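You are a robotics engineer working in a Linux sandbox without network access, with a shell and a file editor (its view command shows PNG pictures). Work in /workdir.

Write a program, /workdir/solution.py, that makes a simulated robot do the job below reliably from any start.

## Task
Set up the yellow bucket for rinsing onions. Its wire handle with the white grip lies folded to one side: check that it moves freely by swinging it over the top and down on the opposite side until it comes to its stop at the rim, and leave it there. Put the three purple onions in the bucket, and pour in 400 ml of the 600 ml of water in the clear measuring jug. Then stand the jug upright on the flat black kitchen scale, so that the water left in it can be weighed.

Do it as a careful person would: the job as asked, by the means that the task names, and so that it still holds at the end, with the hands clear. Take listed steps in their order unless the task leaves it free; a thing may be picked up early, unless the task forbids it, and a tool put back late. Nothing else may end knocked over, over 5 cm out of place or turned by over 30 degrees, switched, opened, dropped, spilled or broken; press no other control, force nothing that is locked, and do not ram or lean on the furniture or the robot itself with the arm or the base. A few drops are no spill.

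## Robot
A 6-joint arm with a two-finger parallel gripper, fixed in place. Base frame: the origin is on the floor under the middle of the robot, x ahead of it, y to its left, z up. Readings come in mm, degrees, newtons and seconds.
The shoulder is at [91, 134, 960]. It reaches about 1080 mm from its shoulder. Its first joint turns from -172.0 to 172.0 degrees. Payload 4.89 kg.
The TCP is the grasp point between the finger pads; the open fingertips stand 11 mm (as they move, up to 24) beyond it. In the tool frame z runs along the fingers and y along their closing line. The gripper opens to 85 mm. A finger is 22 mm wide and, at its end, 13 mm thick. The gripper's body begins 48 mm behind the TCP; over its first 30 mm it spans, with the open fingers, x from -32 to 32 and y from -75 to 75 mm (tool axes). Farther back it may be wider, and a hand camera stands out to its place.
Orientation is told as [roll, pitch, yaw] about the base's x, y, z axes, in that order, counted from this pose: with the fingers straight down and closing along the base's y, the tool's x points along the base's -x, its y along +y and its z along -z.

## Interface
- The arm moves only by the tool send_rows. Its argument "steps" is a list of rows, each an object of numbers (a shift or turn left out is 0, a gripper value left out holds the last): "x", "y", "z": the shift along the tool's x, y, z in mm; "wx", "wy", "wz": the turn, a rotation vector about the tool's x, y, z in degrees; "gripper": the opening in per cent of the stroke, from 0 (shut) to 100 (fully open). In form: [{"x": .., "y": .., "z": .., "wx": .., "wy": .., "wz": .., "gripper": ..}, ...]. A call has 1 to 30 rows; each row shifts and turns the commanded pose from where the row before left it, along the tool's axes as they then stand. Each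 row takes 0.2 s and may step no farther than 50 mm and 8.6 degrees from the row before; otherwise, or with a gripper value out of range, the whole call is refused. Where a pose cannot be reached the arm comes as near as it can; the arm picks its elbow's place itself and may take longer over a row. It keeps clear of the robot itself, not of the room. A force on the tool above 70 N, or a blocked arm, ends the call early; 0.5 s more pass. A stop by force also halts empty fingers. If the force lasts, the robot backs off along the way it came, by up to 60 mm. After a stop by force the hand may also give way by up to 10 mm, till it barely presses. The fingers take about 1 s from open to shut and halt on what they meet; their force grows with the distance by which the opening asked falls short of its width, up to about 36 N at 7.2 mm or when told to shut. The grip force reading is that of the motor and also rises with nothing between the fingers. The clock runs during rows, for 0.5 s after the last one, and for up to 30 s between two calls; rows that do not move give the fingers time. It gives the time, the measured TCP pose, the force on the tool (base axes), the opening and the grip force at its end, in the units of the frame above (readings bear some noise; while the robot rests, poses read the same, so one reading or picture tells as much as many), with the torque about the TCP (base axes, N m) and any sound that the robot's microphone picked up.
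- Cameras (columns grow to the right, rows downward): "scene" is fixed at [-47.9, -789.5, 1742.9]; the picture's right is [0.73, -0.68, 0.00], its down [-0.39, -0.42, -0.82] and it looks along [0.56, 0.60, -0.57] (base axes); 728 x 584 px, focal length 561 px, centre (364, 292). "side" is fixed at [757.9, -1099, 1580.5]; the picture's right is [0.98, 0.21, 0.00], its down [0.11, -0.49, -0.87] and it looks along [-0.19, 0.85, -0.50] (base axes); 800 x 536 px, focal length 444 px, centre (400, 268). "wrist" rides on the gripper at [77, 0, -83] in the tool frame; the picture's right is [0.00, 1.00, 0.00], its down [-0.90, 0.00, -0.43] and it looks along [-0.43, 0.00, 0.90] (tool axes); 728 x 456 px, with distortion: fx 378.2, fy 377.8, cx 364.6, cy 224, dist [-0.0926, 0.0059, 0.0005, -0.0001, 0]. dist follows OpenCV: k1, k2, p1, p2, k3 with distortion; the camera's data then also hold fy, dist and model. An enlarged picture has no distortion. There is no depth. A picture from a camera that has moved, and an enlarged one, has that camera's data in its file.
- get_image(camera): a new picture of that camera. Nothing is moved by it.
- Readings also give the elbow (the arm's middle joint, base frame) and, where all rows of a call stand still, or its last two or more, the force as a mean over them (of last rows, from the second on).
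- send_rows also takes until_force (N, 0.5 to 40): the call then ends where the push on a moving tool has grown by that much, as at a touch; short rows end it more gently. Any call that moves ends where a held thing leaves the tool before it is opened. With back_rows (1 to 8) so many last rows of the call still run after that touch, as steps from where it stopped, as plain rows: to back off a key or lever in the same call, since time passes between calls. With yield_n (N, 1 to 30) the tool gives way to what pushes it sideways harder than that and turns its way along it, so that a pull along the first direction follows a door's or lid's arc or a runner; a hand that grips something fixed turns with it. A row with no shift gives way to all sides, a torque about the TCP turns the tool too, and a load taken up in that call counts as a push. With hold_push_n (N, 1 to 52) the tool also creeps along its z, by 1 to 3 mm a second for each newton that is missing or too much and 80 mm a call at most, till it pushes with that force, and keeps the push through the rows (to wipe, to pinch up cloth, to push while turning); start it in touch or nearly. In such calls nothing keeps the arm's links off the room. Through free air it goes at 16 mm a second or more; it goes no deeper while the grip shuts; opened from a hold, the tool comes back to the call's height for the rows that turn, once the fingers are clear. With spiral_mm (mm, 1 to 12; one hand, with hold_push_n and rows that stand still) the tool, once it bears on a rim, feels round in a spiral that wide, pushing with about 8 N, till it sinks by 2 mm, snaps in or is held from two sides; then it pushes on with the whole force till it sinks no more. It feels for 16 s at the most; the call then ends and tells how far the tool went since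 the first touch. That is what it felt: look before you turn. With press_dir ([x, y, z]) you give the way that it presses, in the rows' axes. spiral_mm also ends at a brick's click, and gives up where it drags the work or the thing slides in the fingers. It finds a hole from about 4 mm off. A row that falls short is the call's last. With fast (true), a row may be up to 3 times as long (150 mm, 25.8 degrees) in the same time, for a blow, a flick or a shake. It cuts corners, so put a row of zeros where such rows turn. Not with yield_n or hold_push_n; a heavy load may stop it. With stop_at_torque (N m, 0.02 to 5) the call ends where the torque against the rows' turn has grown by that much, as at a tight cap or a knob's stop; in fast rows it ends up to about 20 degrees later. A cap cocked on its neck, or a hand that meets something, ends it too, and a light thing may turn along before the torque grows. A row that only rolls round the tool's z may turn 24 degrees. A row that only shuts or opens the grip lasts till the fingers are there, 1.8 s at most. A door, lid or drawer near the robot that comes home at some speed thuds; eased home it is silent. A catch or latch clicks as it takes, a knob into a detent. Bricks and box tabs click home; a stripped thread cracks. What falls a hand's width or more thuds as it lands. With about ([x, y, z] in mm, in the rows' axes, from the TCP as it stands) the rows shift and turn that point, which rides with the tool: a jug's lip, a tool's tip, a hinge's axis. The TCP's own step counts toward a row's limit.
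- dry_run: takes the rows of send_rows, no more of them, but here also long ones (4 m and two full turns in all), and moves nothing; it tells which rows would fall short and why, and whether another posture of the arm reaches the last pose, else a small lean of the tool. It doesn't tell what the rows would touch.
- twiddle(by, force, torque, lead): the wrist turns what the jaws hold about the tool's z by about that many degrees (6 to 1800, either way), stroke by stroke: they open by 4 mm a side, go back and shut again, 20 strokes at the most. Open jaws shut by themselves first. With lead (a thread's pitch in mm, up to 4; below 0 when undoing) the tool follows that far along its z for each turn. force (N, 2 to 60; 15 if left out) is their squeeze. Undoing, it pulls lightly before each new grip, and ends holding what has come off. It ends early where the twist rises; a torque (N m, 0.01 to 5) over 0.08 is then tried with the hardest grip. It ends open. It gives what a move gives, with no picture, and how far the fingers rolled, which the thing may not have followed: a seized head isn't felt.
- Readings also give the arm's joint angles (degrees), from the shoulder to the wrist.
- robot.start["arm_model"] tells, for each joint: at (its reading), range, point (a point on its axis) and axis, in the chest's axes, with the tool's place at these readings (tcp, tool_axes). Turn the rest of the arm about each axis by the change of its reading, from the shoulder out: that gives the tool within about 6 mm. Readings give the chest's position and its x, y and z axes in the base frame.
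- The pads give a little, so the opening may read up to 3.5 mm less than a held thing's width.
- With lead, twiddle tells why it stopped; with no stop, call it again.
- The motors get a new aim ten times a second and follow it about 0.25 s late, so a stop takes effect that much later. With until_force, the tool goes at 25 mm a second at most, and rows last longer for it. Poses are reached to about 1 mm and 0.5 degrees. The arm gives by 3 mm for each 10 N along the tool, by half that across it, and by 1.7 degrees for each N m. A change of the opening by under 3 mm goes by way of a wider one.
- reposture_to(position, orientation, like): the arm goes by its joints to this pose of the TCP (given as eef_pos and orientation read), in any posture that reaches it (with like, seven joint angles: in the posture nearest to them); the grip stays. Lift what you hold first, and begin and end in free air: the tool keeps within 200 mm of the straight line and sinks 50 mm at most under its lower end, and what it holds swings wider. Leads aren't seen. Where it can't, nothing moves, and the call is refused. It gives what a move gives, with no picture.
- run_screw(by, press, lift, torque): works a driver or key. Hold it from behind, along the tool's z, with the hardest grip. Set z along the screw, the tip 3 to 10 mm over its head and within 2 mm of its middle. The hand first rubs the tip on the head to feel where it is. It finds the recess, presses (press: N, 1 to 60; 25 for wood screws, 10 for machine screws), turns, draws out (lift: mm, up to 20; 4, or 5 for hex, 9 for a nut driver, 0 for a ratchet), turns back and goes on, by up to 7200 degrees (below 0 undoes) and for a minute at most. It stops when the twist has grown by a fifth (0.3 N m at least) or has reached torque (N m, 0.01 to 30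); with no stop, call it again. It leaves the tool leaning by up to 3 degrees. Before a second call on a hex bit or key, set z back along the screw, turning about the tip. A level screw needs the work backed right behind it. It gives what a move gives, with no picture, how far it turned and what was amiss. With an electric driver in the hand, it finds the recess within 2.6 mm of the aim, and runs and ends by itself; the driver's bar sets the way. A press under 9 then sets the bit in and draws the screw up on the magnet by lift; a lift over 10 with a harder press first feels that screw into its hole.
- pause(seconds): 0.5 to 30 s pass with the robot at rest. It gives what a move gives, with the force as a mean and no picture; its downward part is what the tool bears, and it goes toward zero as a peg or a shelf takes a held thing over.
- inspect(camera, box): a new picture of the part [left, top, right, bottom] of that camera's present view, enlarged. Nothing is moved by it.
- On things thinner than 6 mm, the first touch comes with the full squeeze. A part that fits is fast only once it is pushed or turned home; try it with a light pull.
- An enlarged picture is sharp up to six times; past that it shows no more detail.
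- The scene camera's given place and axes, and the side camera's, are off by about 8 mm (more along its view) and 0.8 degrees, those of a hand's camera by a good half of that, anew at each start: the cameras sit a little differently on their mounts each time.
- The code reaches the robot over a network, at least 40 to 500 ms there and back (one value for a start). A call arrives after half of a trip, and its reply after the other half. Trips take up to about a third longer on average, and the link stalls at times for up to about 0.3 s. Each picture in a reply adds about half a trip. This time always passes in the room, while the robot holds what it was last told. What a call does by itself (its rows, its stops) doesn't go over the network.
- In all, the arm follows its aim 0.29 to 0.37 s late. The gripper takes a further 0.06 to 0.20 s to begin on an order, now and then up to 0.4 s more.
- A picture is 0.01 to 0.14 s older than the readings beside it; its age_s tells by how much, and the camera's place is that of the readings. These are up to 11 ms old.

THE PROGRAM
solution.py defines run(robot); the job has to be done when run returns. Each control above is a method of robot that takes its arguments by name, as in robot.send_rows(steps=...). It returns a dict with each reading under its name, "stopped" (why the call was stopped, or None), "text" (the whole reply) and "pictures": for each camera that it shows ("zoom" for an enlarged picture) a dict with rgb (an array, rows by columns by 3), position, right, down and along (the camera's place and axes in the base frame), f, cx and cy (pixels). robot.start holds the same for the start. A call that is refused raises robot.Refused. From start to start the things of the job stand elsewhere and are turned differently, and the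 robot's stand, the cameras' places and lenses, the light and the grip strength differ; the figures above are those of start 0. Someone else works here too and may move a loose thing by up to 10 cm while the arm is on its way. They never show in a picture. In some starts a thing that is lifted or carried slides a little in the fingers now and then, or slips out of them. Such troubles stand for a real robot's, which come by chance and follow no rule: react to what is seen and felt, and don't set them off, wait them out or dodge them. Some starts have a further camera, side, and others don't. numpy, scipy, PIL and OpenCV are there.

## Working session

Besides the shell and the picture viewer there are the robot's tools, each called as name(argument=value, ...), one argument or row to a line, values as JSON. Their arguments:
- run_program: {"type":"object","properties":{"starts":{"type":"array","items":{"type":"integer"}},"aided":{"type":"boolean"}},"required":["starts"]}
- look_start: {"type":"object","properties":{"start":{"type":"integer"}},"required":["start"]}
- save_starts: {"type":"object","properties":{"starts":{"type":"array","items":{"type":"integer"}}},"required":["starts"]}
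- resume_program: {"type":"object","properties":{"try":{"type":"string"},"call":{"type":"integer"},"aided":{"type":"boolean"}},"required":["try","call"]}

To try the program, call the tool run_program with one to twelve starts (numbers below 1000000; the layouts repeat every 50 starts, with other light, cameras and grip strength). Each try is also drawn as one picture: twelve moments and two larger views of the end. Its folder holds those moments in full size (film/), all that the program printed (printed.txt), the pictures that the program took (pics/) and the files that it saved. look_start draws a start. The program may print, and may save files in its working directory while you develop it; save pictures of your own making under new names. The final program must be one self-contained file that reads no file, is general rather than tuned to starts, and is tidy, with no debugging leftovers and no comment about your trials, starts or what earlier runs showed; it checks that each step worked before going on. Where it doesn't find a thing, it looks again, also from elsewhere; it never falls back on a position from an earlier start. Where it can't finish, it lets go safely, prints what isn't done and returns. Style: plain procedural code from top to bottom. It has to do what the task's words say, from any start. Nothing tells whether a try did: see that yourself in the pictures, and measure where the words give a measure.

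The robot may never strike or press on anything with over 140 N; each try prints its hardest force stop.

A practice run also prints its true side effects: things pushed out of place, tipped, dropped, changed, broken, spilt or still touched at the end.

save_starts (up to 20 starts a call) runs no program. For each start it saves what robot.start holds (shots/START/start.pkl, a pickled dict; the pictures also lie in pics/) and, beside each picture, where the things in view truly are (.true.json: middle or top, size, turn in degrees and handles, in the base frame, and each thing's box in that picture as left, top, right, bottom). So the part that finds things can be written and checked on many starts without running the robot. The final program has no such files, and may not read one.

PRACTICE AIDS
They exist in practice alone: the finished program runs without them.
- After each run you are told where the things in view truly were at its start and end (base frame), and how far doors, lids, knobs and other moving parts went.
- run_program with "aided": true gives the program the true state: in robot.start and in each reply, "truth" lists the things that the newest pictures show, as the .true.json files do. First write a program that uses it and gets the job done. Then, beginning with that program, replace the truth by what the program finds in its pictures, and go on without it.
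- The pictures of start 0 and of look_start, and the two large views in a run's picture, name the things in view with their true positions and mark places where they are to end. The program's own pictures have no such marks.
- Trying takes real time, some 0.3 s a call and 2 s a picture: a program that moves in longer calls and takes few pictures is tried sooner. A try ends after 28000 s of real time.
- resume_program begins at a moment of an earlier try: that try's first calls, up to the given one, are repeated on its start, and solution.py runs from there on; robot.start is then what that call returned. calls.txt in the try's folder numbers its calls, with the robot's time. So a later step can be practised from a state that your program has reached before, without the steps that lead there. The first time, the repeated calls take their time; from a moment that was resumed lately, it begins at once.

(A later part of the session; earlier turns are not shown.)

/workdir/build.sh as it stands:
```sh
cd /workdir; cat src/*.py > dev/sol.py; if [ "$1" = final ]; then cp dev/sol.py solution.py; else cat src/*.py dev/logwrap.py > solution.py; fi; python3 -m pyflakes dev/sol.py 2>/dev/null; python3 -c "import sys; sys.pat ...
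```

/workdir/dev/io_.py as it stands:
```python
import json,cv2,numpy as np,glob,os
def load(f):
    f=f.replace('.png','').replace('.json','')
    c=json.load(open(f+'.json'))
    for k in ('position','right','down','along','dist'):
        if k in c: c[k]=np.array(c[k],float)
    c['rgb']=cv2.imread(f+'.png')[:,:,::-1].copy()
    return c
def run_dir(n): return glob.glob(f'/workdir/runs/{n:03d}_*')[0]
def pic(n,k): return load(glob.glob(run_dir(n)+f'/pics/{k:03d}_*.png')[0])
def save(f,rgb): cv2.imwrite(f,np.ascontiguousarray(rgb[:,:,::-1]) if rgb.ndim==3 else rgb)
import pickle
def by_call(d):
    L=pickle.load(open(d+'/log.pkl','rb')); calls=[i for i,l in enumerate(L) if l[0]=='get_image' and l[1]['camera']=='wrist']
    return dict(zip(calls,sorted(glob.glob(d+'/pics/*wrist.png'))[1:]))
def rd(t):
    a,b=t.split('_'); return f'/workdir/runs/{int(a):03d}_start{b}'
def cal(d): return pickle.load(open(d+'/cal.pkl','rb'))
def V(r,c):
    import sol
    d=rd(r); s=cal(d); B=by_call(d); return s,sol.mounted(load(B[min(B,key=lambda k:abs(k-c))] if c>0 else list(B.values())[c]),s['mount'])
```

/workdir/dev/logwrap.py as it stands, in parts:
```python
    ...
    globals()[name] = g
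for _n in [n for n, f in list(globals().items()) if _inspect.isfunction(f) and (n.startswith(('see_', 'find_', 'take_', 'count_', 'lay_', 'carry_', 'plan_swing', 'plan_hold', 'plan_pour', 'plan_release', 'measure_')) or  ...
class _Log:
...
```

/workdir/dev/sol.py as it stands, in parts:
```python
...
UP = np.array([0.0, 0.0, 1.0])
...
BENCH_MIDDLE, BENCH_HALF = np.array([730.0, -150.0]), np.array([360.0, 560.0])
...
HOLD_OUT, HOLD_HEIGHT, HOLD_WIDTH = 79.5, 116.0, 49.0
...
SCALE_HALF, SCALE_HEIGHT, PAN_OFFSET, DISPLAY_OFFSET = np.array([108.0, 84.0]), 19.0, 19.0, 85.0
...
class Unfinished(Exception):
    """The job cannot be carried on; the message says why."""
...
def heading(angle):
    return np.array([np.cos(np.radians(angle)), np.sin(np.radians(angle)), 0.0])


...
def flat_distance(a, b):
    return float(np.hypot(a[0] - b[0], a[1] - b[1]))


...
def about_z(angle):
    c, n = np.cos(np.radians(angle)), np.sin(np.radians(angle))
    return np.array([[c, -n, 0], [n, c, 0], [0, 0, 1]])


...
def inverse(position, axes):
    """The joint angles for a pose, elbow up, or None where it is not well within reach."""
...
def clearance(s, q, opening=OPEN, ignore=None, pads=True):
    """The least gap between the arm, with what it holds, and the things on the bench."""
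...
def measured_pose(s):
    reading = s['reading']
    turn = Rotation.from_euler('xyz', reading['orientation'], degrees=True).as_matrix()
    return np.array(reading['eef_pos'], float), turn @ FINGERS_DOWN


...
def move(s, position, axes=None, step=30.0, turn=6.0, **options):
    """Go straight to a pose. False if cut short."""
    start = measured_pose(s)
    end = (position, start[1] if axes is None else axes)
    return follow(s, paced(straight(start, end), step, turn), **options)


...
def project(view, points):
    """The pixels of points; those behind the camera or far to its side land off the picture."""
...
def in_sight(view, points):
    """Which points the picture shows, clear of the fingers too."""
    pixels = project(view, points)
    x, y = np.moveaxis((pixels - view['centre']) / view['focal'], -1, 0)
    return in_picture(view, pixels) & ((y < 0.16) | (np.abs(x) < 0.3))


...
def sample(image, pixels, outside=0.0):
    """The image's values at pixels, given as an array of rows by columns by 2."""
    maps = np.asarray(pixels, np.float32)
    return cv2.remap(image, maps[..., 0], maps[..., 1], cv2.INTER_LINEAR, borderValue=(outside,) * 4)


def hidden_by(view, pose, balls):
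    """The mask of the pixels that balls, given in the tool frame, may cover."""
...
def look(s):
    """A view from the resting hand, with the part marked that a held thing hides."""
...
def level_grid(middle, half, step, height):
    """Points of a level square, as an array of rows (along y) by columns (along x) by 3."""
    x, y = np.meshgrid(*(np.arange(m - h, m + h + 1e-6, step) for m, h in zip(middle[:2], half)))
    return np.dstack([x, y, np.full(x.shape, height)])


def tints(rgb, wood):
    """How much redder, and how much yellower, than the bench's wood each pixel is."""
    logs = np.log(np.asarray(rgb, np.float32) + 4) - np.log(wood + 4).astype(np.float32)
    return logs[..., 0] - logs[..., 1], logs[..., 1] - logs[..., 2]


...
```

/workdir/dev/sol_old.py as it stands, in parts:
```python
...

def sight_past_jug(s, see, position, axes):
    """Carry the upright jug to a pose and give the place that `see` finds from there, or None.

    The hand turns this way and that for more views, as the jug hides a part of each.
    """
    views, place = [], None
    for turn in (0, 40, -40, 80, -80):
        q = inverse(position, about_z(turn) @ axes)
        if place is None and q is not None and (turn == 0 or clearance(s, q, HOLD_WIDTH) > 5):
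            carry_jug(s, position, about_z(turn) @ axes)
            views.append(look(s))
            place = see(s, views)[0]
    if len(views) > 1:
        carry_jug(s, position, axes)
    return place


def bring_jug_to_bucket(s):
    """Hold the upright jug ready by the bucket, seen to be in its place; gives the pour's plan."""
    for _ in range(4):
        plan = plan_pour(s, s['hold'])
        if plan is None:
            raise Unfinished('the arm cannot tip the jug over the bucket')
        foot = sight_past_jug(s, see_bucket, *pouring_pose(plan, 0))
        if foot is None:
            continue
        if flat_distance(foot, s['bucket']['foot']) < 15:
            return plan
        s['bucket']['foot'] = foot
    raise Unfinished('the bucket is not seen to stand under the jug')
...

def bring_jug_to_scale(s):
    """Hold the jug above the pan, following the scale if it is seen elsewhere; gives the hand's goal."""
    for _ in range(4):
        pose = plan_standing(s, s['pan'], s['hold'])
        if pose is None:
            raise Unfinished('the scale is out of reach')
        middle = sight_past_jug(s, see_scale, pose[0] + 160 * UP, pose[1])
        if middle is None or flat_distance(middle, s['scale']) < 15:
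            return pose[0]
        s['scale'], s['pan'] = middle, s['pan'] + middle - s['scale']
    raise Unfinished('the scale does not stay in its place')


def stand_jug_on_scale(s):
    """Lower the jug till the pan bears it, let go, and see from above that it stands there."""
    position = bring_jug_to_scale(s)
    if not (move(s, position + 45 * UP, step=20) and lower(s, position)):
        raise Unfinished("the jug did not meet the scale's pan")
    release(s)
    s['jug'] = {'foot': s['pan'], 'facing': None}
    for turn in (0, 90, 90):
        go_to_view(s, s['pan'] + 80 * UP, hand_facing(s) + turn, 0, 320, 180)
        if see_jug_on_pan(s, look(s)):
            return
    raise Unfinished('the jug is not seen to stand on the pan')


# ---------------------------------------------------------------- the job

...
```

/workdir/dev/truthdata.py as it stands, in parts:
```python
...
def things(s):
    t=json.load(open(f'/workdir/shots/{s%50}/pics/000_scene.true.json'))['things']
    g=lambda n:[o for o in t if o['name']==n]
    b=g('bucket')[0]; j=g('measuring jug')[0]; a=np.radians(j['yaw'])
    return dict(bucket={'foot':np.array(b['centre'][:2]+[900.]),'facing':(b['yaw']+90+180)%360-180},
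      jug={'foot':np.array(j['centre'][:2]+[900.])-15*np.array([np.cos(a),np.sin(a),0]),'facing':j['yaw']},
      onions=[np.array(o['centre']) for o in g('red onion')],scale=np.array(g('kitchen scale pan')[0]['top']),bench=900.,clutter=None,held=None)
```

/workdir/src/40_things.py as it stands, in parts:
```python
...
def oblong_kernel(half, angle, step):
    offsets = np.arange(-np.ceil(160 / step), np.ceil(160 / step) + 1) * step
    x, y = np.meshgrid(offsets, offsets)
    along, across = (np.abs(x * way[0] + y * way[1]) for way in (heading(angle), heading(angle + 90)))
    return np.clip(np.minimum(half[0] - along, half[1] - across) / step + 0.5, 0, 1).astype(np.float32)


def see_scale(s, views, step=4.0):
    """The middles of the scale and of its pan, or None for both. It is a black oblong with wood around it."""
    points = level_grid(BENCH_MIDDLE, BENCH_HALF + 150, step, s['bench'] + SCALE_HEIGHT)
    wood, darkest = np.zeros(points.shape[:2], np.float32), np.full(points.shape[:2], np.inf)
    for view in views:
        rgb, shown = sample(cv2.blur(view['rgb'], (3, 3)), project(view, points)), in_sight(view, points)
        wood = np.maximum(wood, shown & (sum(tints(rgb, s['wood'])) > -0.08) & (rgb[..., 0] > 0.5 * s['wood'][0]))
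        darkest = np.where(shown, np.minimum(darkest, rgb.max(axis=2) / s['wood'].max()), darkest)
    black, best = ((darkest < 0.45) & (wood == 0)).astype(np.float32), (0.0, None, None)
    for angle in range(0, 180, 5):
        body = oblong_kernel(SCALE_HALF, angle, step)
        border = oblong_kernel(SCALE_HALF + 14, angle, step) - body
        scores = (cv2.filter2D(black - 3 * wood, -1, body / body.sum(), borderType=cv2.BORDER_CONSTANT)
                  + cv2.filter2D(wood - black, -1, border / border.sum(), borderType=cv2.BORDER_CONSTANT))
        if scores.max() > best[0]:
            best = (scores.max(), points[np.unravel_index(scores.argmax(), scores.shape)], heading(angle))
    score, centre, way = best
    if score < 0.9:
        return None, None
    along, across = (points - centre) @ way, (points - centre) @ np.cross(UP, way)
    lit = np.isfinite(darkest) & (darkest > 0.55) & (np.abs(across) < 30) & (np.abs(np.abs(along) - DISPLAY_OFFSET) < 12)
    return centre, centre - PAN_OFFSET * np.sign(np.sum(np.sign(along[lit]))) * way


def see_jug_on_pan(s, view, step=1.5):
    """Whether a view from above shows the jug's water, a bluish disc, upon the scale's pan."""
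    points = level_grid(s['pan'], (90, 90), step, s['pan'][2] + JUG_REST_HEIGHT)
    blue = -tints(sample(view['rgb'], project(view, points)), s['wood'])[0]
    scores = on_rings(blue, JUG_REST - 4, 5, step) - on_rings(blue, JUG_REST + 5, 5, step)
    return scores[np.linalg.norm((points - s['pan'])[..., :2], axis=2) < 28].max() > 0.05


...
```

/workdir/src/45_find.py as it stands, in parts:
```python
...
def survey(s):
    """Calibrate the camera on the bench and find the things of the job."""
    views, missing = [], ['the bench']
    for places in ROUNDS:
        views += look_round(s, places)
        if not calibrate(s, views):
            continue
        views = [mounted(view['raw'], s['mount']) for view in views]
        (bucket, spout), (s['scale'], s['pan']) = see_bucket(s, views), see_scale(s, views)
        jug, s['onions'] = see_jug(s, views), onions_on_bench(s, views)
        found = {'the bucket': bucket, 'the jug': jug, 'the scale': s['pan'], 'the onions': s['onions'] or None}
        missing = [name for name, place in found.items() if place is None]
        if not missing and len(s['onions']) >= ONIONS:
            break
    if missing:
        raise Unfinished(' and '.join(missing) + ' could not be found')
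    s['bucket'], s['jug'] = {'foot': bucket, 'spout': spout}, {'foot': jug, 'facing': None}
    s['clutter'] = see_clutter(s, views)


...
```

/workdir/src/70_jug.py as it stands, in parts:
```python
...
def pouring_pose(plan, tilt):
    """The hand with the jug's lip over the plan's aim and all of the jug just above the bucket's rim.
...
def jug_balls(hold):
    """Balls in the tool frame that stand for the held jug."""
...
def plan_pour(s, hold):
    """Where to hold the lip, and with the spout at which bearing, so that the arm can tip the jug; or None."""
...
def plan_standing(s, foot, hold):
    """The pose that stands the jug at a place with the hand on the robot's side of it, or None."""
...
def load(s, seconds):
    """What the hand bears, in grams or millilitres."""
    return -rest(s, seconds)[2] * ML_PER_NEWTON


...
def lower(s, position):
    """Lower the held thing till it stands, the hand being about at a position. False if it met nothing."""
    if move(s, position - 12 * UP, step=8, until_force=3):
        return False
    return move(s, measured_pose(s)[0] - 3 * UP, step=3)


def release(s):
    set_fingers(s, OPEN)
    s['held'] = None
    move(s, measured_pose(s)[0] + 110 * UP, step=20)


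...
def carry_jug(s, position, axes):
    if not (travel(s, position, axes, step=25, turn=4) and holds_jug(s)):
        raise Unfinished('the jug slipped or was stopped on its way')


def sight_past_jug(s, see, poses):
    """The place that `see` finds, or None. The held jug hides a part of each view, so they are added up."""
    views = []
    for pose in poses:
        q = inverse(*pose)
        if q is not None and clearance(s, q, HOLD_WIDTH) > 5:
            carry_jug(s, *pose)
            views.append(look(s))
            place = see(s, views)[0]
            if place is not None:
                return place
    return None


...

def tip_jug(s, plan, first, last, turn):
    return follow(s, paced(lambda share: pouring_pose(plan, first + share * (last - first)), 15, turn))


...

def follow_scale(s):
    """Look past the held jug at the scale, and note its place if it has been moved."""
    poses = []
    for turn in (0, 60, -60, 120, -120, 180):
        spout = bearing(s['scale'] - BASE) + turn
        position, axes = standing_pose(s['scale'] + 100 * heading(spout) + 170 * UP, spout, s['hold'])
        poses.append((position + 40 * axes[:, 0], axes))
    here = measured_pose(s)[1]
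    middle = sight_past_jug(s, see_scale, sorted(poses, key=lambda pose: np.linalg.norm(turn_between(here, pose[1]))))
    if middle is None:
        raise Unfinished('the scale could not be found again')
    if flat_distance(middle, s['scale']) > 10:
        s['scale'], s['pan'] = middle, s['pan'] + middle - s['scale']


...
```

```bash
cd /workdir && python3 - <<'E'
def sub(f,a,b):
    f='src/'+f; t=open(f).read(); assert t.count(a)==1,(f,a,t.count(a)); open(f,'w').write(t.replace(a,b))
t=open('src/40_things.py').read()
a=t.index('def see_scale'); b=t.index('def see_jug_on_pan')
t=t[:a]+'''def wood_and_darkest(s, views, points):
    """At which points some view shows wood, and how dark against wood the darkest view shows them."""
    wood, darkest = np.zeros(points.shape[:2], np.float32), np.full(points.shape[:2], np.inf)
    for view in views:
        rgb, shown = sample(cv2.blur(view['rgb'], (3, 3)), project(view, points)), in_sight(view, points)
        wood = np.maximum(wood, shown & (sum(tints(rgb, s['wood'])) > -0.08) & (rgb[..., 0] > 0.5 * s['wood'][0]))
        darkest = np.where(shown, np.minimum(darkest, rgb.max(axis=2) / s['wood'].max()), darkest)
    return wood, darkest


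def see_scale(s, views, step=4.0):
    """The middle of the scale's pan and the way to its display, or None for both.

    The scale is a black oblong with wood around it.
    """
    points = level_grid(BENCH_MIDDLE, BENCH_HALF + 150, step, s['bench'] + SCALE_HEIGHT)
    wood, darkest = wood_and_darkest(s, views, points)
    black, best = ((darkest < 0.45) & (wood == 0)).astype(np.float32), (0.0, None, None)
    for angle in range(0, 180, 5):
        body = oblong_kernel(SCALE_HALF, angle, step)
        border = oblong_kernel(SCALE_HALF + 14, angle, step) - body
        scores = (cv2.filter2D(black - 3 * wood, -1, body / body.sum(), borderType=cv2.BORDER_CONSTANT)
                  + cv2.filter2D(wood - black, -1, border / border.sum(), borderType=cv2.BORDER_CONSTANT))
        if scores.max() > best[0]:
            best = (scores.max(), points[np.unravel_index(scores.argmax(), scores.shape)], heading(angle))
    score, centre, way = best
    if score < 0.9:
        return None, None
    along, across = (points - centre) @ way, (points - centre) @ np.cross(UP, way)
    lit = np.isfinite(darkest) & (darkest > 0.55) & (np.abs(across) < 30) & (np.abs(np.abs(along) - DISPLAY_OFFSET) < 12)
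    way = way if np.sum(np.sign(along[lit])) >= 0 else -way
    return centre - PAN_OFFSET * way, way


def see_scale_in_place(s, view):
    """Whether a view, of a part of the scale at least, shows its edges where they were."""
    middle, way = s['pan'] + PAN_OFFSET * s['display'], s['display']
    points = level_grid(middle, (170, 170), 2.0, middle[2])
    wood, darkest = wood_and_darkest(s, [view], points)
    outside = np.max(np.abs((points - middle) @ np.stack([way, np.cross(UP, way)], 1)) - SCALE_HALF, axis=2)
    inner, outer = (np.isfinite(darkest) & (outside > least) & (outside < least + 15) for least in (-27, 12))
    print(inner.sum(), outer.sum(), round(wood[inner].mean(), 2), round(np.mean(darkest[outer] < 0.45), 2), end=' | ')
    return min(inner.sum(), outer.sum()) > 200 and max(wood[inner].mean(), np.mean(darkest[outer] < 0.45)) < 0.15


'''+t[b:]
open('src/40_things.py','w').write(t)
sub('45_find.py',"(s['scale'], s['pan']) = see_bucket","(s['pan'], s['display']) = see_bucket")
t=open('src/70_jug.py').read()
a=t.index('def sight_past_jug'); b=t.index('def tip_jug')
t=t[:a]+'''def sight_past_jug(s, see, position, axes):
    """What `see` finds as the hand turns at a pose. The held jug hides a part of each view."""
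    views, found = [], (None, None)
    for turn in (0, 60, 120, -60, -120):
        q = inverse(position, about_z(turn) @ axes)
        if found[0] is None and q is not None and clearance(s, q, HOLD_WIDTH) > 5:
            carry_jug(s, position, about_z(turn) @ axes)
            views.append(look(s))
            found = see(s, views)
    return found


def bring_jug_to_bucket(s):
    """Hold the upright jug ready by the bucket, seen to be in its place; gives the pour's plan."""
    for _ in range(4):
        plan = plan_pour(s, s['hold'])
        if plan is None:
            raise Unfinished('the arm cannot tip the jug over the bucket')
        foot, _ = sight_past_jug(s, see_bucket, *pouring_pose(plan, 0))
        if foot is None:
            raise Unfinished('the bucket could not be found again')
        if flat_distance(foot, s['bucket']['foot']) < 15:
            carry_jug(s, *pouring_pose(plan, 0))
            return plan
        s['bucket']['foot'] = foot
    raise Unfinished('the bucket does not stay in its place')


'''+t[b:]
a=t.index('def follow_scale'); b=t.index("    release(s)\n    s['jug'] = {'foot': s['pan']")
t=t[:a]+'''def bring_jug_to_scale(s):
    """Hold the jug above the pan, seen to be in its place; gives the hand's goal."""
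    for _ in range(4):
        pose = plan_standing(s, s['pan'], s['hold'])
        if pose is None:
            raise Unfinished('the scale is out of reach')
        position, axes = pose
        carry_jug(s, position + 120 * UP, axes)
        if see_scale_in_place(s, look(s)):
            return position
        pan, display = sight_past_jug(s, see_scale, position + 120 * UP, axes)
        if pan is None:
            raise Unfinished('the scale could not be found again')
        if display @ s['display'] < 0:
            pan, display = pan + 2 * PAN_OFFSET * display, -display
        if flat_distance(pan, s['pan']) < 12:
            carry_jug(s, position + 120 * UP, axes)
            return position
        s['pan'], s['display'] = pan, display
    raise Unfinished('the scale does not stay in its place')


def stand_jug_on_scale(s):
    """Lower the jug till the pan bears it, let go, and see from above that it stands there."""
    position = bring_jug_to_scale(s)
    if not (move(s, position + 40 * UP, step=20) and lower(s, position)):
        raise Unfinished("the jug did not meet the scale's pan")
'''+t[b:]
open('src/70_jug.py','w').write(t)
E
sh build.sh; python3 - <<'E'
import sys; sys.path.insert(0,'/workdir/dev')
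import io_,sol as S,numpy as np,truthdata,cv2,pickle,time
for r,hold in (('27_45',(0,90)),('27_35',(0,90)),('27_44',(0,90)),('27_24',(8,-90))):
    d=io_.rd(r); B=list(io_.by_call(d)); L=pickle.load(open(d+'/log.pkl','rb')); T=truthdata.things(int(r.split('_')[1]))
    s=io_.cal(d); pan,disp=S.see_scale(s,[io_.V(r,c)[1] for c in B[:5]]); print(r,pan,disp.round(2),T['scale'])
    for k in (-4,-3):
        s,v=io_.V(r,k); s['reading']=L[B[k]-1][2]
        v['hidden']=S.hidden_by(v,S.measured_pose(s),S.jug_balls({'lean':hold[0],'roll':hold[1]}))
        for dd in ((0,0),(35,0),(-35,0),(0,35),(0,-35)):
            s['pan'],s['display']=pan+[*dd,0],disp; print(S.see_scale_in_place(s,v),end=';  ')
        print()
E
```

```text
27_45 [ 611.         -496.          918.23942327] [-1. -0. -0.] [ 612. -500.  918.]
1219 1259 0.0 0.0 | True;  999 1241 0.0 0.24 | False;  1254 1267 0.26 0.32 | False;  1077 1399 0.33 0.27 | False;  1058 1270 0.35 0.37 | False;  
841 1081 0.0 0.0 | True;  723 1073 0.0 0.26 | False;  856 1100 0.34 0.21 | False;  915 1501 0.31 0.17 | False;  788 922 0.34 0.26 | False;  
27_35 [ 663.         -500.          916.65221374] [-1. -0. -0.] [ 662. -500.  918.]
1105 1063 0.0 0.0 | True;  1013 1044 0.0 0.24 | False;  1126 1092 0.23 0.33 | False;  1050 1220 0.3 0.26 | False;  897 1080 0.3 0.43 | False;  
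688 920 0.0 0.0 | True;  666 900 0.0 0.24 | False;  716 952 0.31 0.23 | False;  891 1401 0.3 0.14 | False;  632 762 0.27 0.29 | False;  
27_44 [ 663.         -548.          918.05530241] [-1. -0. -0.] [ 662. -550.  918.]
1078 1101 0.0 0.0 | True;  980 1093 0.0 0.22 | False;  1086 1118 0.22 0.3 | False;  1081 1215 0.33 0.25 | False;  889 1072 0.31 0.43 | False;  
758 913 0.0 0.0 | True;  731 898 0.0 0.24 | False;  765 928 0.27 0.27 | False;  878 1336 0.3 0.15 | False;  638 809 0.29 0.33 | False;  
27_24 [ 663.         -496.          918.69102337] [-1. -0. -0.] [ 662. -500.  918.]
1104 1119 0.0 0.0 | True;  935 1175 0.25 0.02 | False;  1067 1257 0.01 0.11 | True;  1115 1035 0.31 0.0 | False;  1128 1138 0.0 0.35 | False;  
824 1321 0.0 0.0 | True;  835 1020 0.25 0.0 | False;  1038 1727 0.01 0.08 | True;  773 1215 0.45 0.0 | False;  564 1347 0.0 0.23 | False;  
```

```bash
cd /workdir && sed -i '/print(inner.sum()/d; s/np.mean(darkest\[outer\] < 0.45)) < 0.15/np.mean(darkest[outer] < 0.45)) < 0.06/' src/40_things.py && sed -i "s/'see_', 'find_'/'see_', 'sight_', 'find_'/" dev/logwrap.py && sh build.sh && grep -n "print(" dev/sol.py
```

```text
1462:        print(f'The job is done; {poured:.0f} ml were poured.')
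1464:        print(f"Not done: {', '.join(undone)}. Why: {trouble}.")
```

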